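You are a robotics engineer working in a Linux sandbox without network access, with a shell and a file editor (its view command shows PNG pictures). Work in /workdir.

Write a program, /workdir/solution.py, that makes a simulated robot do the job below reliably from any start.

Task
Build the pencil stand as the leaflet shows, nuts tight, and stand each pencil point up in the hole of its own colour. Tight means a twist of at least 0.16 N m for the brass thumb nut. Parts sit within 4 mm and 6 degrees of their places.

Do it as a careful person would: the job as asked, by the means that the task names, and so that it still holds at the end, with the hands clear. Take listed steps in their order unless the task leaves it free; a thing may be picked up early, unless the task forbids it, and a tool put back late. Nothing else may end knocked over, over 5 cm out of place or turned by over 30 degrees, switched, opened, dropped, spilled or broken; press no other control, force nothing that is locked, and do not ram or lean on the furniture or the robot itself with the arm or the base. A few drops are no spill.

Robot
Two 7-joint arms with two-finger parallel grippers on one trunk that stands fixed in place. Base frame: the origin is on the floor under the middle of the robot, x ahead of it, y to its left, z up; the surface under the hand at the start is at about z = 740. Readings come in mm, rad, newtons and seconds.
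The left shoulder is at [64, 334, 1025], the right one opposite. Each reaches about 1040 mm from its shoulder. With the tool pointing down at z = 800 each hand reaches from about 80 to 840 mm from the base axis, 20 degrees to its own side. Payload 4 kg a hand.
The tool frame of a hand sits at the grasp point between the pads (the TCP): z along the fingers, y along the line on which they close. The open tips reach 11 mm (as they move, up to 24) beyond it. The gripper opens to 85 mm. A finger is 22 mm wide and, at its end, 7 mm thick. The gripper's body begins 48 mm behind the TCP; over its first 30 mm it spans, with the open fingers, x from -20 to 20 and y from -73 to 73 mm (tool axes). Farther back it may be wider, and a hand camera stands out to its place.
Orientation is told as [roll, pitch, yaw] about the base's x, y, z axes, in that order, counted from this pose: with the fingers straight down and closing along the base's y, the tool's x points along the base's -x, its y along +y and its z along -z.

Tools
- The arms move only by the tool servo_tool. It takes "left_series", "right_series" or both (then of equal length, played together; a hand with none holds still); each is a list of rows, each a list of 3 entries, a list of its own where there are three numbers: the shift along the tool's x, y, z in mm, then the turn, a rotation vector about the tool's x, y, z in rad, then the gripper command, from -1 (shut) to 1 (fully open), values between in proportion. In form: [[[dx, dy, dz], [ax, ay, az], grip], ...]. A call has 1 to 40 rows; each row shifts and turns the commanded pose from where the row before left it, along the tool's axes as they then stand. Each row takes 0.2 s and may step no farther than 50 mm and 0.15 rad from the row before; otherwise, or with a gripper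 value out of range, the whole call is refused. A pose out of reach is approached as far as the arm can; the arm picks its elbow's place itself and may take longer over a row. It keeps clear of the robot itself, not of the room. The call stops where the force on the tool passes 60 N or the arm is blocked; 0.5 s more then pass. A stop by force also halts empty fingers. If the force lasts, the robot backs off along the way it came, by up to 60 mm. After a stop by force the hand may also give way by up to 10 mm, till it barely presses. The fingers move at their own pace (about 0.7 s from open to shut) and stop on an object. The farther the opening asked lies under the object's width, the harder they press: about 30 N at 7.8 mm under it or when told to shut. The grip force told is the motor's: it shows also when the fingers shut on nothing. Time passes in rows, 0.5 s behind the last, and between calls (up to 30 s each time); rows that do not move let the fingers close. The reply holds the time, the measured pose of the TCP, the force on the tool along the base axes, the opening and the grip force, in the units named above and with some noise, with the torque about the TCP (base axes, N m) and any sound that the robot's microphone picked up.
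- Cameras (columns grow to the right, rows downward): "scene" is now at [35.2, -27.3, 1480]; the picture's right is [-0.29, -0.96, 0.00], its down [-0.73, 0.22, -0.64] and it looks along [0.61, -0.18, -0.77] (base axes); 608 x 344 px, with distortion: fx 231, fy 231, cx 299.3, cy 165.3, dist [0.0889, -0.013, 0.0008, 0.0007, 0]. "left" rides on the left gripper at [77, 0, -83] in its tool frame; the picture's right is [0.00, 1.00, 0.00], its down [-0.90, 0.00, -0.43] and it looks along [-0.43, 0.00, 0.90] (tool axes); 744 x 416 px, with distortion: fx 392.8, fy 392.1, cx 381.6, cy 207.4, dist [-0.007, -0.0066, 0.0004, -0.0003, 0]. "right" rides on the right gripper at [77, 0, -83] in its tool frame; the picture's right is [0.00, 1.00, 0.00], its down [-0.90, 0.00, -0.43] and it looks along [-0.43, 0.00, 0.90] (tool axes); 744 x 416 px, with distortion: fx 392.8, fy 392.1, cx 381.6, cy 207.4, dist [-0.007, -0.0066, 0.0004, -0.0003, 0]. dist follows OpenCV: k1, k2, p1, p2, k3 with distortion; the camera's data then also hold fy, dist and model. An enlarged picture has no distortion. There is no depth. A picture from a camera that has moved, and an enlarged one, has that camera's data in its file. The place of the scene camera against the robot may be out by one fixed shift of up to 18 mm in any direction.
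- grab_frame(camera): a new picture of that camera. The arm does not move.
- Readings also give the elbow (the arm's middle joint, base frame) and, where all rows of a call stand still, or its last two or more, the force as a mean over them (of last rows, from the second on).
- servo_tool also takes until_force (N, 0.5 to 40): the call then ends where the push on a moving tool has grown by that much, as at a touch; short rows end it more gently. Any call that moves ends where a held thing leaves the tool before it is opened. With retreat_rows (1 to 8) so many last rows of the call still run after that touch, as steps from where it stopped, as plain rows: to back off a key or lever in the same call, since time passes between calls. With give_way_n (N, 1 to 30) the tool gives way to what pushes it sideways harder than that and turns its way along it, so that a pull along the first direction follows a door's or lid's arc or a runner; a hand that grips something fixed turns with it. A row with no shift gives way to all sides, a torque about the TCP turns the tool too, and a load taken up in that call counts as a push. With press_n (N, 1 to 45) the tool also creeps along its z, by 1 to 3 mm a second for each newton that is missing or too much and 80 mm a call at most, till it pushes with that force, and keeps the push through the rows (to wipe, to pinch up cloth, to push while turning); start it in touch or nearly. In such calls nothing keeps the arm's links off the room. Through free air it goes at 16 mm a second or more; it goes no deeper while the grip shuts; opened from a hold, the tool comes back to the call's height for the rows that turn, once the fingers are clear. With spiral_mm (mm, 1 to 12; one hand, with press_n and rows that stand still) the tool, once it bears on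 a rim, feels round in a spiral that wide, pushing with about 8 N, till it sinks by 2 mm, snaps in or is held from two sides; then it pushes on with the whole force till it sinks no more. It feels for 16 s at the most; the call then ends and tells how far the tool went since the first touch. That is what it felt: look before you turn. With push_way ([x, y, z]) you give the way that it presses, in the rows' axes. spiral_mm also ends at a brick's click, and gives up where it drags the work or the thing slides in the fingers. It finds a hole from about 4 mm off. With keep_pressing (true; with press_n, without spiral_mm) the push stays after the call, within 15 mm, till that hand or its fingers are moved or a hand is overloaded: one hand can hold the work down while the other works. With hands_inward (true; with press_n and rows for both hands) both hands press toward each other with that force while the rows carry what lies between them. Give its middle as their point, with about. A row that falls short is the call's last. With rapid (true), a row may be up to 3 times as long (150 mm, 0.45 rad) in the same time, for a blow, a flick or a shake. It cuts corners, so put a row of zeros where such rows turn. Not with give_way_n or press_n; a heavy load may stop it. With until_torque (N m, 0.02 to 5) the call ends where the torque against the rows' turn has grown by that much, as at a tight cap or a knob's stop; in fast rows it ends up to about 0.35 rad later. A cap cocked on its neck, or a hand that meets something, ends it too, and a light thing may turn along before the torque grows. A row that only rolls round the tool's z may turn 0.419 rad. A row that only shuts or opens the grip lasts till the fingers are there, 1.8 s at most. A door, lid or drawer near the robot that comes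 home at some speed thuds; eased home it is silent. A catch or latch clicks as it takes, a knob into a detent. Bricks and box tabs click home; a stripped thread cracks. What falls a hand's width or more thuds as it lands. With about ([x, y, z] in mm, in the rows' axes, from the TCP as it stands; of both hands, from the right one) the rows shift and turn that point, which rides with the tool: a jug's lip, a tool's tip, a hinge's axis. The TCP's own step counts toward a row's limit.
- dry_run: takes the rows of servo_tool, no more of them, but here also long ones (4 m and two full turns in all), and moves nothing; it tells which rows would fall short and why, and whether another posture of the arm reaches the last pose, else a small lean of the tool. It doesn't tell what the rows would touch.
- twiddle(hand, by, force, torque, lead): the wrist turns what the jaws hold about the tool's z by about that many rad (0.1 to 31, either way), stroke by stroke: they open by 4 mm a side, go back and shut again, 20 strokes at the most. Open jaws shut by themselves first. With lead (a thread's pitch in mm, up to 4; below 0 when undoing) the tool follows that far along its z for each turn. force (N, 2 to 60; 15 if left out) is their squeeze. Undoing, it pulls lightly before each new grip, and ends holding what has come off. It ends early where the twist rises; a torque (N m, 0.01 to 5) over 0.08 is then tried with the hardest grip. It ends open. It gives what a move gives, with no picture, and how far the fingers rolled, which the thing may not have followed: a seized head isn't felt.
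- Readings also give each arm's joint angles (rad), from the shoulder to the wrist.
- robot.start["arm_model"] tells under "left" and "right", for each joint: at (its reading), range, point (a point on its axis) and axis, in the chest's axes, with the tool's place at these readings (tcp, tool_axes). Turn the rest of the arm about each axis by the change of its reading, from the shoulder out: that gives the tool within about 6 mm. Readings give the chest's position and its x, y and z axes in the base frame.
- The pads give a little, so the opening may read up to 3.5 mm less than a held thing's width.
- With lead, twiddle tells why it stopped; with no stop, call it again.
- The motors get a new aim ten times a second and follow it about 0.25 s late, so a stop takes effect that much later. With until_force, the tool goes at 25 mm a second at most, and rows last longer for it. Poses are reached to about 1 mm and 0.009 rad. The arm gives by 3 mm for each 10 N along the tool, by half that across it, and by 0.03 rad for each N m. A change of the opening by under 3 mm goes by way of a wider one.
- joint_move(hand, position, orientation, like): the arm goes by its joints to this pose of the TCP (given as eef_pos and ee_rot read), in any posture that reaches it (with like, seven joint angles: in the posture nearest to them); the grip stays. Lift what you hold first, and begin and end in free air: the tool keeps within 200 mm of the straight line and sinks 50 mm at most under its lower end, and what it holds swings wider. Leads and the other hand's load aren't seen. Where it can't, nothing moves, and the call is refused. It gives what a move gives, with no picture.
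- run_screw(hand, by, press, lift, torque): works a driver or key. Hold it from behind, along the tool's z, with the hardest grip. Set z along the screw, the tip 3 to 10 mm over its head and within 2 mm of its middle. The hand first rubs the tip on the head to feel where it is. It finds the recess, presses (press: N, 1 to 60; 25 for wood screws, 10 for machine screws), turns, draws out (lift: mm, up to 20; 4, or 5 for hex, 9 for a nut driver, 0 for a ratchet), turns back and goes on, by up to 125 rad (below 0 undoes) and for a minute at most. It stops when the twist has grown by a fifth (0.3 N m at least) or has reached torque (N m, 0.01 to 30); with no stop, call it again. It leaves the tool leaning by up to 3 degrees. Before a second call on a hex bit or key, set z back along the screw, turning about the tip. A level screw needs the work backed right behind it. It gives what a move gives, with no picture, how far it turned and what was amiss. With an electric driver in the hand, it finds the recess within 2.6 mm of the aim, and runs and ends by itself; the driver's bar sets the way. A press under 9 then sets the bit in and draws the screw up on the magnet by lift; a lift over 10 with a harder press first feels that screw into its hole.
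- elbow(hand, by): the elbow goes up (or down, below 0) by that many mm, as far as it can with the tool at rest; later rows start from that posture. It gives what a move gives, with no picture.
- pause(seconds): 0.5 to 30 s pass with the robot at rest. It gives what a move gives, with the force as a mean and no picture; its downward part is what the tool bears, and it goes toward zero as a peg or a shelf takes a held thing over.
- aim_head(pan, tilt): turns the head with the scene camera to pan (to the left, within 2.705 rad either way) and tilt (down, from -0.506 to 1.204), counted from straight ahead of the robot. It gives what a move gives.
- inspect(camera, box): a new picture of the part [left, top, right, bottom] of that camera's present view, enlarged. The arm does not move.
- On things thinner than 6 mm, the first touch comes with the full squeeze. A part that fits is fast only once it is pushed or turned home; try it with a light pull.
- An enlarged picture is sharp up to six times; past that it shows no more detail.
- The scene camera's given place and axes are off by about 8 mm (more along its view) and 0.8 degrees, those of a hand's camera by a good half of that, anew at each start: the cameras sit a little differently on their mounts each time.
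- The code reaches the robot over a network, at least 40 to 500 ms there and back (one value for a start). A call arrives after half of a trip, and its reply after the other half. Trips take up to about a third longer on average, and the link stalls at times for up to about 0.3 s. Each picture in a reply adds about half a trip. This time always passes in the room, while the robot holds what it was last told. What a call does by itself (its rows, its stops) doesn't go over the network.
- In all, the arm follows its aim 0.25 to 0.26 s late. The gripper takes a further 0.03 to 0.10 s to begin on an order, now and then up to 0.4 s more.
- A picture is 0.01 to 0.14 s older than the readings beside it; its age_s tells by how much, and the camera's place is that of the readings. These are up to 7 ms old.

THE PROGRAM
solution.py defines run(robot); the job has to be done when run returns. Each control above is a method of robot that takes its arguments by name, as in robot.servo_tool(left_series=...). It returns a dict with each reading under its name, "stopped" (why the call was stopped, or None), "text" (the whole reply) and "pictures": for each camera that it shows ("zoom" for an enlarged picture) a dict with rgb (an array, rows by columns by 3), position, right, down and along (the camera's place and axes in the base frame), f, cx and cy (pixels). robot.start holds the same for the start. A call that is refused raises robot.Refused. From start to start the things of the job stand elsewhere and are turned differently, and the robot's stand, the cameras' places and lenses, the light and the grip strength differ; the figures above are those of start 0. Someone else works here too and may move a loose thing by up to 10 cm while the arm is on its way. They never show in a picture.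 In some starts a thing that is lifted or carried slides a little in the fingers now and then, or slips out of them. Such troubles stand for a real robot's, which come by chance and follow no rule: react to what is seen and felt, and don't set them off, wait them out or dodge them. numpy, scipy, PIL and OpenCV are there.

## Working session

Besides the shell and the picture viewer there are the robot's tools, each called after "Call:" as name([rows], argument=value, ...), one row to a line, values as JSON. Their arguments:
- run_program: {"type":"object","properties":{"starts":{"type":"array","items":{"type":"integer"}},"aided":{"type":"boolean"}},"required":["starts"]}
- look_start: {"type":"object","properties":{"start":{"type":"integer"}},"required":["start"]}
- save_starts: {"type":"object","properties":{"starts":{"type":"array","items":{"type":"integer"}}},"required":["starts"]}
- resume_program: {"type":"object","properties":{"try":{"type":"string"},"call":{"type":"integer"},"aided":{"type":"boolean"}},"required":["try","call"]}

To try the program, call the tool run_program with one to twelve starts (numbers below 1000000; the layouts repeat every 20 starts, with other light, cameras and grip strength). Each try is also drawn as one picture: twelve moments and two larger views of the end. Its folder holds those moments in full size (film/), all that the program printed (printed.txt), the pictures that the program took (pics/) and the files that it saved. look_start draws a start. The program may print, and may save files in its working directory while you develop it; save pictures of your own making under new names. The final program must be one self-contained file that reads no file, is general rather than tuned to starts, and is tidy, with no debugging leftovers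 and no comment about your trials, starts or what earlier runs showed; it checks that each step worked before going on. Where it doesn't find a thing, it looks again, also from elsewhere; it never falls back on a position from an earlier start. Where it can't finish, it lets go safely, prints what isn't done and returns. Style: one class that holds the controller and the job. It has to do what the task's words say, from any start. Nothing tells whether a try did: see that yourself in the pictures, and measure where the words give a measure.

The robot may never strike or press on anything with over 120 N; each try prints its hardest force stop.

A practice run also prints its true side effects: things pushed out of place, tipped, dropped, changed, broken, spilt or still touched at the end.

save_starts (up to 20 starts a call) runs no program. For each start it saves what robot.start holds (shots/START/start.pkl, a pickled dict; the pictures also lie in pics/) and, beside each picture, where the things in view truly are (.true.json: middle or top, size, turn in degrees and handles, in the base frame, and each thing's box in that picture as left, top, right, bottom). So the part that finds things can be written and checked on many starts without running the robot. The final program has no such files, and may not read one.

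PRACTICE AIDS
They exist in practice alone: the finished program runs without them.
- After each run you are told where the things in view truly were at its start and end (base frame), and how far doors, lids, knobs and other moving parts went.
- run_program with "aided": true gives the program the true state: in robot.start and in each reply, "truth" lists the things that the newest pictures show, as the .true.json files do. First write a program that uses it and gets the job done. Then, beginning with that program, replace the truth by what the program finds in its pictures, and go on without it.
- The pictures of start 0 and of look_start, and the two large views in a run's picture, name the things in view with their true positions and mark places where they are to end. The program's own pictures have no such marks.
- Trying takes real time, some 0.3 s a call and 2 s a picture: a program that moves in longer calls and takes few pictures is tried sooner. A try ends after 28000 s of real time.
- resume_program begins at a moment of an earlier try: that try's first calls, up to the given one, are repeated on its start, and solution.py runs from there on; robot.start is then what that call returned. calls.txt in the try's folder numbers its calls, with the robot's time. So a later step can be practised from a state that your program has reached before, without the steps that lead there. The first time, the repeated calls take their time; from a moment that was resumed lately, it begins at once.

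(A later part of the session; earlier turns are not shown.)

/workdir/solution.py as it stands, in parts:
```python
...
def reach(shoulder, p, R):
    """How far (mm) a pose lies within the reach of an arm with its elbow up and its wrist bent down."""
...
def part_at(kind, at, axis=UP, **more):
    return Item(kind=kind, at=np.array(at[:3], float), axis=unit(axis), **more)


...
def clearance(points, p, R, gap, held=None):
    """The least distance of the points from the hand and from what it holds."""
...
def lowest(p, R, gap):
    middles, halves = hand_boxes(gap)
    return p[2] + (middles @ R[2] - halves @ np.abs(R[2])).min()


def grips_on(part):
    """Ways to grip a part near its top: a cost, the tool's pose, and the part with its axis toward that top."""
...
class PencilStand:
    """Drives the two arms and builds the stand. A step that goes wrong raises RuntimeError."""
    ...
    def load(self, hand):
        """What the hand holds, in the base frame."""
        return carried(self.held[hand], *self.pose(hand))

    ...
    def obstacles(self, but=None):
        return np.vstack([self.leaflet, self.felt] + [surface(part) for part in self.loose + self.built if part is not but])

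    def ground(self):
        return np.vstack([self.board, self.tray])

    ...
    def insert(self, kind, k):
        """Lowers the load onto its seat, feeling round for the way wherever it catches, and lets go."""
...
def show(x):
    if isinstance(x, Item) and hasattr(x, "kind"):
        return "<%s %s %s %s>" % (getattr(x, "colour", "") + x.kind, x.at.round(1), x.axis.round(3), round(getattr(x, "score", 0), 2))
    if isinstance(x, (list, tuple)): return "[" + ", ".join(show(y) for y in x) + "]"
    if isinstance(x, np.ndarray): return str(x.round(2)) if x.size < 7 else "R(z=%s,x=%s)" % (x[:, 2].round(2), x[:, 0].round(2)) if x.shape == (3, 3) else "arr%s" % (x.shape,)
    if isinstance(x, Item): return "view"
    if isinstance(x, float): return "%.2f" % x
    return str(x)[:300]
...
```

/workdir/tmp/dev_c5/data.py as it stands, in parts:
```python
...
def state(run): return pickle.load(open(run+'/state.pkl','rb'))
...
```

```bash
cd /workdir; cat > tmp/job.py <<'E'
import sys,os,pickle,warnings; sys.path.insert(0,'/workdir/tmp'); sys.path.insert(0,'/workdir/dev'); os.chdir('/workdir/tmp')
warnings.simplefilter('ignore')
exec(open('/workdir/solution.py').read())
os.chdir('/workdir')
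from data import *; from mont import mont
def job_of(path):
    job=PencilStand.__new__(PencilStand); vars(job).update(pickle.load(open(path,'rb'))); return job
E
cat > tmp/t40.py <<'E'
exec(open('tmp/job.py').read())
job=job_of('runs/020_start42/state.pkl'); print(show(job.loose))
part=part_at('nut',[784.5,112,750]); job.loose=[p for p in job.loose if p.kind!='nut']+[part]
sh=job.shoulder['right']
O=[(round(math.degrees(math.acos(-R[2,2]))),round(reach(sh,p,R)),round(lowest(p,R,23)-740,1),round(clearance(job.obstacles(part),p,R,30),1),round(clearance(job.ground(),p,R,30),1)) for c,p,R,t in grips_on(part) if reach(sh,p,R)>7 and lowest(p,R,23)>741]
print(O[:30])
E
python3 tmp/t40.py
```

```text
[<cup [717.5  49.  780.3] [-0.068  0.127  0.99 ] 0.44>, <nut [784.4 111.8 749.4] [-0. -0.  1.] 0.77>]
[(30, 16, np.float64(1.0), np.float64(-10.1), 50.0), (30, 17, np.float64(2.8), np.float64(-8.1), 50.0), (30, 17, np.float64(4.5), np.float64(-7.9), 50.0), (35, 36, np.float64(2.1), np.float64(-11.4), 50.0), (35, 37, np.float64(3.7), np.float64(-12.7), 50.0), (40, 48, np.float64(1.4), np.float64(-15.4), np.float64(44.6)), (40, 47, np.float64(2.9), np.float64(-15.8), np.float64(46.1)), (45, 19, np.float64(2.2), np.float64(-17.4), np.float64(36.6)), (25, 13, np.float64(1.7), np.float64(-0.6), 50.0), (25, 13, np.float64(3.5), np.float64(0.9), 50.0), (25, 14, np.float64(5.4), np.float64(1.5), 50.0), (30, 37, np.float64(1.0), np.float64(-3.9), 50.0), (30, 38, np.float64(2.8), np.float64(-2.7), 50.0), (30, 39, np.float64(4.5), np.float64(-2.4), 50.0), (35, 51, np.float64(2.1), np.float64(-10.8), 50.0), (35, 51, np.float64(3.7), np.float64(-10.8), 50.0), (40, 17, np.float64(1.4), np.float64(-14.7), np.float64(44.6)), (40, 17, np.float64(2.9), np.float64(-14.5), np.float64(46.1)), (25, 19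, np.float64(1.7), np.float64(-3.4), 50.0), (25, 20, np.float64(3.5), np.float64(-1.6), 50.0), (25, 21, np.float64(5.4), np.float64(-0.7), 50.0), (30, 45, np.float64(1.0), np.float64(-9.2), 50.0), (30, 46, np.float64(2.8), np.float64(-7.2), 50.0), (30, 47, np.float64(4.5), np.float64(-6.6), 50.0), (35, 41, np.float64(2.1), np.float64(-12.9), np.float64(46.4)), (35, 41, np.float64(3.7), np.float64(-12.1), np.float64(46.9)), (25, 15, np.float64(1.7), np.float64(-5.3), np.float64(48.6)), (25, 15, np.float64(3.5), np.float64(-4.1), np.float64(49.7)), (25, 16, np.float64(5.4), np.float64(-3.5), 50.0), (30, 39, np.float64(1.0), np.float64(-10.5), np.float64(44.6))]
```

```bash
cd /workdir; ls; ls dev; wc -l dev/p*.py; cat dev/build.sh; cat dev/p1_geom.py dev/p2_vision.py
```

```text
__pycache__
dev
pics
runs
shots
solution.py
start0
tmp
base.py
build.sh
ctl0.py
data.py
ed.py
final_tail.py
harness.py
kin.py
lg.py
lib.py
mont.py
p1_geom.py
p2_vision.py
p3_parts.py
p3b_pencils.py
p4_plan.py
p5_job.py
p6_parts.py
p7_pencils.py
p8_top.py
pm.py
survey_run.py
tail_full.py
tail_nut.py
tail_parts.py
tail_pen.py
tail_survey.py
vis0.py
  116 dev/p1_geom.py
  236 dev/p2_vision.py
  238 dev/p3_parts.py
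  147 dev/p3b_pencils.py
   73 dev/p4_plan.py
  370 dev/p5_job.py
  220 dev/p6_parts.py
  181 dev/p7_pencils.py
   72 dev/p8_top.py
   10 dev/pm.py
 1663 total
#!/bin/bash
# build.sh [tail]  -> solution.py (with a tail: dev harness included)
cd /workdir
if [ -z "$1" ]; then cat $(ls dev/p[1-9]*_*.py | LC_ALL=C sort) dev/final_tail.py > solution.py; else cat $(ls dev/p[1-9]*_*.py | LC_ALL=C sort) dev/harness.py dev/tail_$1.py > solution.py; fi
python3 -m pyflakes solution.py 2>/dev/null || python3 -m py_compile solution.py
import math
from contextlib import suppress
from itertools import product
from operator import itemgetter
from types import SimpleNamespace as Item

import cv2
import numpy as np
from scipy import ndimage
from scipy.optimize import least_squares, linear_sum_assignment
from scipy.spatial import cKDTree
from scipy.spatial.transform import Rotation

rad = math.radians
UP = np.array([0.0, 0.0, 1.0])
HANDS = ("left", "right")
TABLE = 740.0
UPPER_ARM, FOREARM, WRIST = 420.8, 314.5, 309.5
CAMERA_AT = np.array([77.0, 0.0, -83.0])
CAMERA_AXES = np.array([[0, -0.903, -0.43], [1, 0, 0], [0, -0.43, 0.903]])
SIGHTLINE = np.array([-0.334, 0.0, 0.943])
TABLE_COLOUR = np.array([120, 132, 134], np.float32)
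HOLE_CIRCLE, HOLE_RADIUS, STUD_CIRCLE = 56.0, 4.65, 36.0
BASE_TOP = 766.0
RADIUS = {"base": 71.5, "stud": 3.0, "spacer": 9.0, "ring": 69.5, "nut": 11.5, "cup": 20.0, "pencil": 3.8}
LENGTH = {"base": 26.0, "stud": 66.0, "spacer": 50.0, "ring": 8.0, "nut": 10.0, "cup": 85.0, "pencil": 175.0}
WIDTH = {"spacer": 18.0, "ring": 51.0, "nut": 23.0, "cup": 40.0, "pencil": 7.6}
NUT_COLLAR, NUT_PITCH, NUT_TORQUE = 4.0, 1.0, 0.22
PENCIL_CONE, POCKET_DEPTH = 13.0, 10.0
STEPS = [(kind, k) for kind, count in (("base", 1), ("spacer", 3), ("ring", 1), ("nut", 3), ("cup", 1), ("pencil", 12))
         for k in range(count)]
CHAMFER = {"base": 2.0, "ring": 1.2}
PAINTS = {"red": (171, 40, 40), "orange": (196, 108, 30), "yellow": (195, 170, 25), "green": (55, 125, 40),
          "teal": (35, 130, 135), "blue": (45, 70, 160), "purple": (108, 68, 150), "pink": (204, 126, 165),
          "white": (205, 203, 205), "grey": (128, 130, 135), "black": (45, 42, 42), "brown": (110, 70, 45)}
WOOD = (160, 115, 90)
LACQUERS = {"red": (151, 19, 20), "orange": (177, 85, 16), "yellow": (157, 126, 9), "green": (66, 148, 44),
            "teal": (17, 147, 156), "blue": (36, 63, 171), "purple": (99, 40, 141), "pink": (172, 89, 121),
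            "white": (156, 149, 147), "grey": (114, 113, 120), "black": (30, 22, 24), "brown": (105, 58, 26)}


def name_of(kind, k):
    return f"the {list(PAINTS)[k]} pencil" if kind == "pencil" else f"{kind} {k + 1}"


def altered(item, **changes):
    return Item(**{**vars(item), **changes})


def unit(v):
    v = np.asarray(v, float)
    return v / np.maximum(np.linalg.norm(v, axis=-1, keepdims=True), 1e-9)


def norm(v):
    return float(np.linalg.norm(v))


def wrap(angle, period=2 * math.pi):
    return (angle + period / 2) % period - period / 2


def level(angle):
    return np.array([math.cos(angle), math.sin(angle), 0.0])


def bearing(v):
    return math.atan2(v[1], v[0])


def turn(rotvec):
    return cv2.Rodrigues(np.array(rotvec, float))[0]


def turn_of(R):
    return Rotation.from_matrix(R).as_rotvec()


def swing(a, b):
    """The rotation vector of the shortest turn that takes direction a to b."""
    axis = np.cross(a, b)
    return unit(axis) * math.atan2(norm(axis), np.dot(a, b))


def tool_axes(heading, lean=0.0):
    """Fingers down with the camera toward heading, then the tips swung that way by lean."""
    x = level(heading) * math.cos(lean) + UP * math.sin(lean)
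    z = level(heading) * math.sin(lean) - UP * math.cos(lean)
    return np.c_[x, np.cross(z, x), z]


def wrist_distance(shoulder, p, R):
    return norm(p - WRIST * R[:, 2] - shoulder)


def roll_of(shoulder, p, R):
    """The hand's roll, counted from the posture with the camera facing away from the shoulder."""
    plain = turn(swing(-UP, R[:, 2])) @ tool_axes(bearing(p - WRIST * R[:, 2] - shoulder))
    return math.atan2(R[:, 0] @ plain[:, 1], R[:, 0] @ plain[:, 0])


def reach(shoulder, p, R):
    """How far (mm) a pose lies within the reach of an arm with its elbow up and its wrist bent down."""
    span = p - WRIST * R[:, 2] - shoulder
    d, side = norm(span), unit(np.cross(UP, span))
    bend = math.acos(np.clip((FOREARM ** 2 + d * d - UPPER_ARM ** 2) / (2 * FOREARM * d), -1, 1))
    forearm = turn(side * bend) @ span / d
    return min(729 - d, d - 280, (span - FOREARM * forearm) @ np.cross(side, UP) - 115,
               200 * (R[:, 2] @ np.cross(side, forearm) - 0.2), 200 * (R[:, 2] @ forearm + 0.35),
               200 * (rad(140) - abs(roll_of(shoulder, p, R))), norm((shoulder + span)[:2] * [1, 0.7]) - 200)


def strain(shoulder, p, R):
    """A cost that grows as the hand leans and rolls."""
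    return 60 * (1 + R[2, 2]) + 8 * abs(roll_of(shoulder, p, R))

# Pictures. A view is one picture with its camera's place and the camera's shared corrections.

def plain_camera():
    return Item(mount=np.zeros(6), bias=np.zeros(3), gain=np.ones(3, np.float32))


def make_view(picture, camera, distance=400.0, gap=85.0):
    u, _, vt = np.linalg.svd(np.c_[picture["right"], picture["down"], picture["along"]])
    view = Item(image=cv2.GaussianBlur(picture["rgb"].astype(np.float32), (0, 0), 0.9), camera=camera,
                place=np.array(picture["position"], float), axes=u @ vt, f=picture["f"], distance=distance,
                middle=np.array([picture["cx"], picture["cy"]]), clear=np.ones(picture["rgb"].shape[:2], np.uint8))
    tool = view.axes @ CAMERA_AXES.T
    fingers = list(zip(*hand_boxes(gap)))[:8]
    return covered(view, [view.place + (middle - CAMERA_AT + (half + 1.5) * CORNERS) @ tool.T for middle, half in fingers])


def eye(view):
    return view.place + view.camera.bias + view.axes @ view.camera.mount[:3]


def sight(view):
    return view.axes @ turn(view.camera.mount[3:] / 1000)


def project(view, points):
    q = (points - eye(view)) @ sight(view)
    return q[..., :2] / np.maximum(q[..., 2:], 1.0) * view.f + view.middle


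def ray(view, pixels):
    q = (np.asarray(pixels, float) - view.middle) / view.f
    return np.concatenate([q, np.ones_like(q[..., :1])], -1) @ sight(view).T


def at_height(view, pixels, z):
    d = ray(view, pixels)
    return eye(view) + d * (z - eye(view)[2]) / np.minimum(d[..., 2:], -0.01)


def inside(view, pixels, margin=1):
    size = np.array(view.image.shape[1::-1])
    return np.all((pixels >= margin) & (pixels <= size - 1 - margin), -1)


def sample(image, pixels):
    grid = pixels.reshape(-1, pixels.shape[-2], 2).astype(np.float32)
    values = cv2.remap(image, grid, None, cv2.INTER_LINEAR, borderMode=cv2.BORDER_REPLICATE)
    return values.reshape(pixels.shape[:-1] + image.shape[2:])


def shows(view, pixels, margin=1):
    """Which of the pixels lie in the picture and are not covered."""
    return inside(view, pixels, margin) * sample(view.clear, pixels)


def covered(view, bodies):
    """The view with the pictures of these convex bodies (each given by its points) marked as covered."""
    clear = view.clear.copy()
    for points in bodies:
        cv2.fillConvexPoly(clear, cv2.convexHull(np.int32(project(view, points))), 0)
    return altered(view, clear=clear)


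def balanced(view):
    return view.image * view.camera.gain


def table_colour(view):
    """The colour of the commonest tint in the picture."""
    colours = view.image[::4, ::4].reshape(-1, 3)
    colours = colours[colours.min(1) > 60]
    tint = np.log(colours[:, [0, 2]] / colours[:, 1:2])
    counts, red, blue = np.histogram2d(*tint.T, bins=60, range=[[-0.3, 0.3]] * 2)
    i, j = np.unravel_index(cv2.GaussianBlur(counts, (0, 0), 1.5).argmax(), counts.shape)
    return np.median(colours[np.hypot(tint[:, 0] - red[i] - 0.005, tint[:, 1] - blue[j] - 0.005) < 0.03], 0)


def floor_plan(centre, half, step):
    """A level grid of points; its columns run along x and its rows along y."""
    x, y = np.meshgrid(*[np.arange(-h, h + step / 2, step) for h in np.broadcast_to(half, 2)])
    return np.stack([x, y, 0 * x], -1) + centre


def around(centre, radius, angles):
    angles = np.asarray(angles, float)
    return centre + radius * np.stack([np.cos(angles), np.sin(angles), 0 * angles], -1)


def circles(centres, radius, count=20):
    """Points and tangents of level circles."""
    angles = np.arange(count) * 2 * math.pi / count
    points = around(np.reshape(centres, (-1, 1, 3)), radius, angles)
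    return points.reshape(-1, 3), np.tile(around(0, 1, angles + math.pi / 2), (len(points), 1))


def find_edges(view, points, tangents, reach, strength):
    """Searches across an outline, within reach (mm), for the best edge at each point."""
    pixels = project(view, points)
    along = unit(project(view, points + 0.1 * tangents) - pixels)
    outward = np.c_[-along[:, 1], along[:, 0]]
    scale = view.f / norm(points.mean(0) - eye(view))
    steps = np.arange(-reach * scale - 2, reach * scale + 2.5, 0.5)
    profile = sample(balanced(view), pixels[:, None] + outward[:, None] * steps[:, None])
    score = strength(profile[:, :-4], profile[:, 4:]) * np.exp(-0.3 * (steps[2:-2] / steps[0]) ** 2)
    k, i = score[:, 1:-1].argmax(1) + 1, np.arange(len(points))
    a, b, c = score[i, k - 1], score[i, k], score[i, k + 1]
    shift = steps[k + 2] + np.clip((a - c) / (4 * np.minimum(a - 2 * b + c, -1e-6)), -0.5, 0.5)
    visible = shows(view, pixels, 3)
    return pixels + outward * shift[:, None], outward / scale, np.clip(b / 12, 0, 1) * (b >= np.maximum(a, c)) * visible, visible


def contrast(inner, outer):
    return np.linalg.norm(outer - inner, axis=-1) / 1.7


def darker_inside(inner, outer):
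    return (outer - inner).mean(-1)


def fit_outline(views, outline, guess, slack, reaches, strength=contrast, camera=None):
    """Fits outline(x, view) to the edges in the views; with camera, its mount is fitted too.

    Returns x and the share of the visible outline that lies on an edge."""
    n = len(guess)
    x = np.r_[guess, camera.mount if camera else []]
    prior, slack = x.copy(), np.r_[slack, [5.0] * 3 + [10.0] * 3 if camera else []]

    def misses(x):
        if camera:
            camera.mount = x[n:].copy()
        return np.concatenate([((project(v, outline(x[:n], v)[0]) - found) * outward).sum(1)
                               for v, (found, outward, *_) in zip(views, edges)])

    for reach in reaches:
        edges = [find_edges(v, *outline(x[:n], v), reach, strength) for v in views]
        weight, soft = np.concatenate([e[2] for e in edges]), max(reach / 4, 0.2)
        for _ in range(3):
            miss = misses(x)
            slope = np.stack([(misses(x + 1e-3 * d) - miss) / 1e-3 for d in np.eye(len(x))], 1)
            trust = weight / (soft ** 2 + miss ** 2)
            x = x - np.linalg.solve(slope.T * trust @ slope + np.diag(slack ** -2.0),
                                    slope.T @ (trust * miss) + (x - prior) / slack ** 2)
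        miss = misses(x)
    return x[:n], float(weight @ (np.abs(miss) < 0.6) / max(sum(e[3].sum() for e in edges), 0.3 * len(miss)))


# The base and the ring. A wheel's pose is x, y, z of its top and the angle of its first (red) hole.

def holes_of(wheel):
    return around(wheel[:3], HOLE_CIRCLE, wheel[3] - np.arange(12) * math.pi / 6)


def studs_of(wheel):
    return around(wheel[:3], STUD_CIRCLE, wheel[3] - math.pi / 4 - np.arange(3) * 2 * math.pi / 3)


def without_glare(image, step):
    return image - cv2.GaussianBlur(image.mean(2), (0, 0), 4 / step)[..., None]


def wheel_pattern(kind, angle, step):
    grid = floor_plan(np.zeros(3), step * math.ceil(68 / step), step)
    radius = np.linalg.norm(grid, axis=-1)
    sector = np.round((angle - np.arctan2(grid[..., 1], grid[..., 0])) * 6 / math.pi).astype(int) % 12
    pattern = np.array(list(PAINTS.values()) if kind == "ring" else [(170, 165, 160)] * 12, np.float32)[sector]
    pattern[np.linalg.norm(grid - holes_of(np.r_[0, 0, 0, angle])[sector], axis=-1) < 5] = (85, 75, 65)
    return without_glare(cv2.GaussianBlur(pattern, (0, 0), 0.7), step), np.float32((radius > 46) & (radius < 66))


def match_wheel(view, kind, centre, half, step, angles):
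    """The best match of the wheel's pattern within half (mm) of centre: its score and pose."""
    edge = math.ceil(68 / step)
    grid = floor_plan(np.asarray(centre, float), np.add(half, edge * step), step)
    pixels = project(view, grid)
    plan = sample(cv2.GaussianBlur(balanced(view), (0, 0), 0.3 * step * view.f / norm(eye(view) - centre)), pixels)
    plan = without_glare(plan, step) * inside(view, pixels)[..., None]
    band = wheel_pattern(kind, 0, step)[1]
    spread = sum(cv2.matchTemplate(c * c, band, cv2.TM_CCORR) - cv2.matchTemplate(c, band, cv2.TM_CCORR) ** 2 / band.sum()
                 for c in cv2.split(plan))
    best = -1.0, None
    for angle in angles:
        pattern = wheel_pattern(kind, angle, step)[0]
        pattern = (pattern - pattern[band > 0].mean(0)) * band[..., None]
        score = cv2.matchTemplate(plan, pattern / norm(pattern), cv2.TM_CCORR) / np.sqrt(np.abs(spread) + 50 * band.sum())
        i, j = np.unravel_index(score.argmax(), score.shape)
        if score[i, j] > best[0]:
            best = float(score[i, j]), np.r_[grid[i + edge, j + edge], angle]
    return best


def find_wheel(view, kind, centre, half):
    angles = np.arange(0, 360, 10) if kind == "ring" else np.arange(0, 30, 3)
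    _, wheel = match_wheel(view, kind, centre, half, 2.5, np.radians(angles))
    return match_wheel(view, kind, wheel[:3], 5, 1.0, wheel[3] + np.radians(np.arange(-7, 8)))


def fit_wheel(views, kind, sightings, camera=None, known=None):
    """The pose that explains the wheel's rough pose in each view, made exact on its edges.

    With camera its mount is fitted too, and a known pose then gives the height and the angle."""
    period = 2 * math.pi if kind == "ring" else math.pi / 6
    first = sightings[0] if known is None else known
    seen = [project(v, holes_of(np.r_[s[:3], first[3] + wrap(s[3] - first[3], period)]))
            for v, s in zip(views, sightings)]
    slack = [20.0, 20.0, 5.0 if len(views) > 1 and known is None else 0.01, 1.0 if known is None else 0.003]

    def misses(x):
        if camera:
            camera.mount = x[4:].copy()
        return np.concatenate([(project(v, holes_of(x)) - s).ravel() for v, s in zip(views, seen)]
                              + [(x[:4] - first) / slack, x[4:] / 3])

    wheel = least_squares(misses, np.r_[first, camera.mount if camera else []]).x
    misses(wheel)
    return fit_wheel_edges(views, kind, wheel[:4], slack, camera)


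def fit_wheel_edges(views, kind, wheel, slack, camera=None, reaches=(1.5, 1, 0.6, 0.6)):
    """Fits a wheel's pose, which may go on with its tilts about x and y, to the edges of its holes."""
    def outline(x, view):
        points, tangents = circles(holes_of(x) - UP * CHAMFER[kind], HOLE_RADIUS)
        if kind == "ring":
            points, tangents = [np.vstack(pair) for pair in zip((points, tangents), circles(x[:3], 45.0, 120))]
        tilt = turn(np.r_[x[4:], 0, 0, 0][:3])
        return x[:3] + (points - x[:3]) @ tilt.T, tangents @ tilt.T

    return fit_outline(views, outline, wheel, slack, reaches, contrast if kind == "ring" else darker_inside, camera)


def fit_camera(views, base, known=None):
    """Fits the mount of the views' camera together with the pose of the base."""
    for half in (25, 6):
        sightings = [find_wheel(v, "base", base[:3], half)[1] for v in views]
        base, share = fit_wheel(views, "base", sightings, views[0].camera, known)
    return base, share
```

```bash
cd /workdir; cat dev/p3_parts.py
```

```text
# Every part is a cylinder: its kind, its middle (at), and an axis toward the end that belongs on top.

def part_at(kind, at, axis=UP, **more):
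    return Item(kind=kind, at=np.array(at[:3], float), axis=unit(axis), **more)


def end_of(part, side):
    return part.at + side * part.axis * LENGTH[part.kind] / 2


def underside(part):
    upright, collar = abs(part.axis[2]), NUT_COLLAR * (part.kind == "nut" and part.axis[2] > 0.95)
    return part.at[2] - collar - upright * LENGTH[part.kind] / 2 - math.sqrt(max(1 - upright ** 2, 0)) * RADIUS[part.kind]


def standing_on(kind, foot, **more):
    return part_at(kind, foot - underside(part_at(kind, np.zeros(3))) * UP, **more)


def carried(part, p, R):
    moved = altered(part, at=p + R @ part.at, axis=R @ part.axis)
    if part.kind == "ring":
        moved.red = R @ part.red
    return moved


def in_tool(part, p, R):
    return carried(part, -R.T @ p, R.T)


def across(axis):
    u = unit(np.cross(axis, [0.3, 0.5, 0.1]))
    return u, np.cross(axis, u)


def distance_to(part, points):
    along = (points - part.at) @ part.axis
    side = np.linalg.norm(points - part.at - along[..., None] * part.axis, axis=-1) - RADIUS[part.kind]
    end = np.abs(along) - LENGTH[part.kind] / 2
    return np.hypot(np.maximum(side, 0), np.maximum(end, 0)) + np.minimum(np.maximum(side, end), 0)


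def surface(part):
    radius, length = RADIUS[part.kind], LENGTH[part.kind]
    u, v = across(part.axis)
    hoops = [(radius, h) for h in np.linspace(-length / 2, length / 2, 2 + int(length / 7))]
    hoops += [(r, side * length / 2) for r in np.arange(radius - 7, 0, -7) for side in (-1, 1)]
    return np.vstack([part.at + h * part.axis + around(0, r, np.linspace(0, 2 * math.pi, 7 + int(r)))[:, :2] @ [u, v]
                      for r, h in hoops])


def silhouette(part, origin):
    """Points and tangents of a part's outline as seen from origin."""
    at, axis, radius, length = part.at, part.axis, RADIUS[part.kind], LENGTH[part.kind]
    height = (origin - at) @ axis
    u = unit(origin - at - height * axis)
    v = np.cross(axis, u)
    limb = math.acos(min(radius / max((origin - at) @ u, 1e-3), 0.99))
    steps = np.linspace(-0.95, 0.95, 24)[:, None]
    cone = PENCIL_CONE * (part.kind == "pencil")
    points, tangents = [], []
    for side in (-1, 1):
        rim = radius * (math.cos(limb) * u + side * math.sin(limb) * v)
        points.append(at + rim + (steps * (length - cone) - cone) / 2 * axis)
        tangents.append(np.tile(side * axis, (len(steps), 1)))
        facing = side * height > length / 2
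        angles = math.pi + steps * (math.pi - limb) if facing else steps * limb
        if side < 0 or not cone:
            points.append(end_of(part, side) + radius * (np.cos(angles) * u + np.sin(angles) * v))
            tangents.append((np.cos(angles) * v - np.sin(angles) * u) * (side if facing else -side))
    for side in (-1, 1) if cone else ():
        flank = cone * axis - side * radius * v
        points.append(end_of(part, 1) - (0.55 + 0.4 * steps[::3]) * flank)
        tangents.append(np.tile(side * unit(flank), (len(points[-1]), 1)))
    return np.vstack(points), np.vstack(tangents)


def looks_like(kind, colours):
    r, g, b = np.moveaxis(colours + 2.0, -1, 0)
    if kind == "nut":
        return (g - b > 0.36 * r) & (g > 0.55 * r) & (g < 1.05 * r) & (r > 35)
    if kind == "spacer":
        return (r - g > 0.0014 * r * r - 0.02 * r) & (g > 0.48 * r) & (b - g < 0.06 * r) & (g - b < 4 + 0.6 * (r - g)) & (r < 140)
    if kind == "cup":
        return (2 * g - r - b > 0.02 * g + 0.0018 * g * g) & (np.abs(b - 0.94 * g) < 0.2 * g + 2) & (r < 1.12 * g) & (g < 105)
    if kind == "board":
        return (r > 1.08 * g) & (r < 1.4 * g) & (g > 1.12 * b) & (g < 1.55 * b) & (r > 100)
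    if kind == "leaflet":
        return (r > 0.97 * g) & (r < 1.18 * b) & (g > 95)
    if kind == "table":
        return (r > 0.8 * g) & (r < 0.97 * g) & (np.abs(b - g) < 0.09 * g) & (g > 75)
    return (r > 1.6 * g) & (np.abs(g - b) < 0.13 * r) & (r > 40)


def tidy(mask, close, least):
    """Fills gaps narrower than close and drops what is narrower than least (in pixels)."""
    mask = mask.astype(np.uint8)
    for operation, size in ((cv2.MORPH_CLOSE, close), (cv2.MORPH_OPEN, least)):
        mask = cv2.morphologyEx(mask, operation, cv2.getStructuringElement(cv2.MORPH_ELLIPSE, (int(size) | 1,) * 2))
    return mask


def mask_of(view, kind, least=9.0):
    scale = view.f / view.distance
    return tidy(looks_like(kind, balanced(view)), 3 * scale, least * scale)


def votes_for(views, kind, points, least=9.0, hidden=()):
    """For each point: in how many views it has the kind's colour, and in how many it shows at all."""
    votes, shown = np.zeros((2,) + points.shape[:-1])
    for view in views:
        pixels = project(view, points)
        visible = shows(covered(view, hidden), pixels)
        votes += visible * sample(mask_of(view, kind, least), pixels)
        shown += visible
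    return votes, shown


def lookalikes(kind, ring):
    """The ring's painted fields that could pass for a part of this kind."""
    spread = np.radians([-19, 0, 19])
    return [np.vstack([around(end_of(ring, 1), r, bearing(ring.red) - k * math.pi / 6 + spread) for r in (41, 74)])
            for k, paint in enumerate(PAINTS.values()) if looks_like(kind, np.outer([0.6, 1], paint)).any()]


def blobs(mask):
    labels, _ = ndimage.label(mask)
    return [labels == k for k in 1 + np.argsort(-np.bincount(labels.ravel())[1:])[:12]]


def fit_part(views, part, shift, tilt, reaches):
    """The part moved onto the edges in the views, and the share of its outline that lies on them."""
    if part.kind == "ring":
        lean = swing(UP, part.axis)
        x, share = fit_wheel_edges(views, "ring", np.r_[end_of(part, 1), bearing(part.red @ turn(lean)), lean[:2]],
                                   np.r_[np.broadcast_to(shift, 3), 0.05, tilt, tilt], reaches=reaches)
        R = turn(np.r_[x[4:], 0])
        return altered(part, at=x[:3] - 4 * R[:, 2], axis=R[:, 2], red=R @ level(x[3])), share
    u, v = across(part.axis)

    def posed(x):
        return altered(part, at=x[:3], axis=unit(part.axis + x[3] * u + x[4] * v))

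    def off_lacquer(inner, outer):
        painted = (np.arange(len(inner)) < 72)[:, None]
        return contrast(inner, outer) * (1 - 0.7 * painted) + 80 * painted * (
            colour_gap(outer, part.lacquer) - colour_gap(inner, part.lacquer))

    x, share = fit_outline(views, lambda x, view: silhouette(posed(x), eye(view)), np.r_[part.at, 0, 0],
                           np.r_[np.broadcast_to(shift, 3), tilt, tilt], reaches,
                           off_lacquer if part.kind == "pencil" else contrast)
    return posed(x), share


def turned_to_fit(views, base, parts):
    """The base's pose, turned by whole pockets until the parts on it (in its own frame) are where they show."""
    def agreement(pose):
        return sum(fit_part(views, carried(part, pose[:3], turn(pose[3] * UP)), 0.3, 1e-3, (0.6,))[1] for part in parts)

    return max((base + [0, 0, 0, k * math.pi / 6] for k in range(12)), key=agreement)


def filled(view, part):
    """The share of the part's picture that has the part's colour."""
    pixels = project(view, surface(part) * 0.8 + part.at * 0.2)[None]
    visible = shows(view, pixels)
    return float((looks_like(part.kind, sample(balanced(view), pixels)) * visible).sum() / max(visible.sum(), 1))


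def in_sight(view, part):
    return np.mean(shows(view, project(view, surface(part)))) > 0.8


def open_end_up(views, cup):
    """The cup with its axis toward the end that looks dark inside."""
    evidence = 0.0
    for view in views:
        facing = unit(eye(view) - cup.at) @ cup.axis
        side = math.copysign(1, facing)
        mouth = end_of(cup, side) + around(0, 10, np.arange(12))[:, :2] @ across(cup.axis)
        colours = sample(balanced(view), project(view, mouth)[None])
        evidence += facing * (np.mean(looks_like("cup", colours) & (colours[..., 1] < 45)) - 0.4)
    return part_at("cup", cup.at, cup.axis * math.copysign(1, evidence))


def find_parts(views, kind, centre, half, known=()):
    """The parts of a kind on which the views agree, best first, leaving out what lies in known parts."""
    layers = np.arange(TABLE + 3, TABLE + 130, 5.0)
    grid = floor_plan(np.r_[centre[:2], 0], half, 5.0)[None] + layers[:, None, None, None] * UP
    hidden = [patch for ring in known if ring.kind == "ring" for patch in lookalikes(kind, ring)]
    votes, shown = votes_for(views, kind, grid, hidden=hidden)
    solid = (votes >= 2) & (votes > 0.55 * shown)
    for part in known:
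        solid[solid] = distance_to(part, grid[solid]) > 5
    found = []
    for blob in blobs(solid):
        points, weights = grid[blob], (votes[blob] / shown[blob]) ** 4
        if len(points) * 125 < 0.25 * math.pi * RADIUS[kind] ** 2 * LENGTH[kind]:
            break
        middle = np.average(points, 0, weights)
        axes = [level(rad(a)) for a in range(0, 180, 45)] if kind == "nut" else \
            [np.linalg.eigh(np.cov(points.T, aweights=weights))[1][:, 2]]
        guesses = [part_at(kind, middle, axis) for axis in [UP] + axes]
        guesses += [standing_on(kind, np.r_[middle[:2], floor]) for floor in (TABLE, TABLE + 8)]
        near = [v for v in views if in_sight(v, part_at(kind, middle))]
        if len(near) < 2:
            continue
        fits = [fit_part(near, guess, 10, 0.3, (RADIUS[kind] / 2, 3, 1.5, 1)) for guess in guesses]
        part, share = max(fits, key=lambda fit: fit[1] * (1 + 0.2 * abs(fit[0].axis[2])))
        part.axis = part.axis * math.copysign(1, part.axis[2])
        part = open_end_up(near, part) if kind == "cup" else part
        part.score = share * np.mean([filled(v, part) for v in near])
        if all(distance_to(other, part.at) > 2 for other in [*known, *found]):
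            found.append(part)
    return sorted(found, key=lambda part: -part.score)


def find_flat(views, kind, z, centre, half):
    """Points of the largest level patch of the kind's colour."""
    grid = floor_plan(np.r_[centre[:2], z], half, 4.0)
    votes, shown = votes_for(views, kind, grid, 3.0)
    patch = blobs(tidy((votes >= 1) & (votes > 0.55 * shown), 7, 7))
    if not patch:
        return np.zeros((0, 3))
    outline = cv2.boxPoints(cv2.minAreaRect(cv2.findNonZero(patch[0].astype(np.uint8))))
    return grid[cv2.fillConvexPoly(np.zeros(votes.shape, np.uint8), np.int32(np.round(outline)), 1) > 0]


def find_leaflet(views, base):
    """Points on the leaflet, which leans back from its foot."""
    grid = floor_plan(np.array([850, -150, TABLE + 2]), (200, 500), 5.0)
    votes, shown = votes_for(views, "leaflet", grid, 6.0)
    patch = blobs(tidy((votes >= 2) & (votes > 0.7 * shown) & (distance_to(base, grid) > 25), 3, 5))
    if not patch:
        return np.zeros((0, 3))
    foot = np.array([row[mask][0] for row, mask in zip(grid, patch[0]) if mask.any()])[::2]
    return np.vstack([foot + h * np.array([0.4, 0, 1]) for h in range(0, 300, 12)])
```

```bash
cd /workdir; cat dev/p4_plan.py
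```

```text
# The shape of a hand, and room for it.

def fingertip(gap):
    return 24.2 - 57.15 + math.sqrt(57.15 ** 2 - (gap / 2 - 5.5) ** 2)


def hand_boxes(gap):
    """Middles and half sizes of boxes, in the tool's frame, that hold the hand at this opening."""
    t, h = fingertip(gap), gap / 2
    finger = [(-11, 11, h, h + 7, t - 8, t), (-11, 11, h, h + 14, t - 40, t - 7),
              (-19, 19, h + 4, h + 26, t - 50, t - 37), (-19, 19, h + 4, h + 40, t - 64, t - 43),
              (-20, 20, 12, min(h + 56, 74), t - 90, t - 52)]
    boxes = [(a, b, *sorted((side * c, side * d)), e, f) for a, b, c, d, e, f in finger for side in (-1, 1)]
    boxes += [(-20, 20, -45, 45, -80, -48), (-20, 20, -74, 74, -90, -60), (-38, 38, -45, 45, -140, -78),
              (-54, 99, -19, 19, -165, -79), (-50, 50, -50, 50, -370, -130)]
    boxes = np.reshape(boxes, (-1, 3, 2))
    return boxes.mean(2), np.diff(boxes)[..., 0] / 2


def hand_points(p, R, gap):
    """Points all over a hand."""
    lattice = np.array(list(product((-1, 0, 1), (-1, 0, 1), np.linspace(-1, 1, 5))))
    return p + np.vstack([middle + half * lattice for middle, half in zip(*hand_boxes(gap))]) @ R.T


def clearance(points, p, R, gap, held=None):
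    """The least distance of the points from the hand and from what it holds."""
    q = (points - p) @ R
    q = q[(np.abs(q[:, :2]).max(1) < 190) & (q[:, 2] < 200)]
    if not len(q):
        return 50.0
    middles, halves = hand_boxes(gap)
    out = np.abs(q[:, None] - middles) - halves
    least = (np.linalg.norm(np.maximum(out, 0), axis=-1) + np.minimum(out.max(-1), 0)).min()
    return min(least, distance_to(held, q).min() if held else 50.0, 50.0)


def lowest(p, R, gap):
    middles, halves = hand_boxes(gap)
    return p[2] + (middles @ R[2] - halves @ np.abs(R[2])).min()


def grips_on(part):
    """Ways to grip a part near its top: a cost, the tool's pose, and the part with its axis toward that top."""
    tip = fingertip(WIDTH[part.kind])
    if part.kind == "ring":
        for heading, lean, side, down in product(range(0, 360, 10), (0, 10), (-1, 1), (2.8, 1.2)):
            R = tool_axes(rad(heading), rad(lean))
            pinch = part.at + 44 * side * R[:, 1] + (11 * R[2, 0] - down) * UP
            yield 3 * lean - 30 * down, pinch - tip * R[:, 2], R, part
        return
    down, bites = {"spacer": (12, (12, 6)), "nut": (5, (4, 2, 0)), "cup": (5, (6, 3))}[part.kind]
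    if part.axis[2] < 0.995 and part.kind != "nut":
        down, bites = 16, (10, 7, 4, 2)
    for side in (1,) if part.kind == "cup" or part.axis[2] > 0.5 else (1, -1):
        top = altered(part, axis=side * part.axis)
        for heading, lean in product(range(0, 360, 15), range(-50, 51, 5)):
            R = tool_axes(bearing(top.axis) + rad(heading), rad(lean))
            skew = math.acos(np.clip(-R[:, 2] @ top.axis, -1, 1))
            if abs(R[:, 1] @ top.axis) < 0.1 and skew < rad(141):
                R = turn(swing(R[:, 1], unit(R[:, 1] - top.axis * (R[:, 1] @ top.axis)))) @ R
                for bite in bites:
                    pinch = end_of(top, 1) - down * top.axis
                    yield 50 * skew + 3 * (bites[0] - bite), pinch - (tip - bite) * R[:, 2], R, top


def poses_for(held, goal):
    """The tool's poses that put what it holds at the goal."""
    R = turn(swing(held.axis, goal.axis)) if held.axis @ goal.axis > -0.9 else \
        turn(swing(-held.axis, goal.axis)) @ turn(math.pi * across(held.axis)[0])
    spins = [bearing(goal.red) - bearing(R @ held.red)] if goal.kind == "ring" else np.radians(range(0, 360, 10))
    return [(goal.at - Q @ held.at, Q) for Q in (turn(goal.axis * spin) @ R for spin in spins)]
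```

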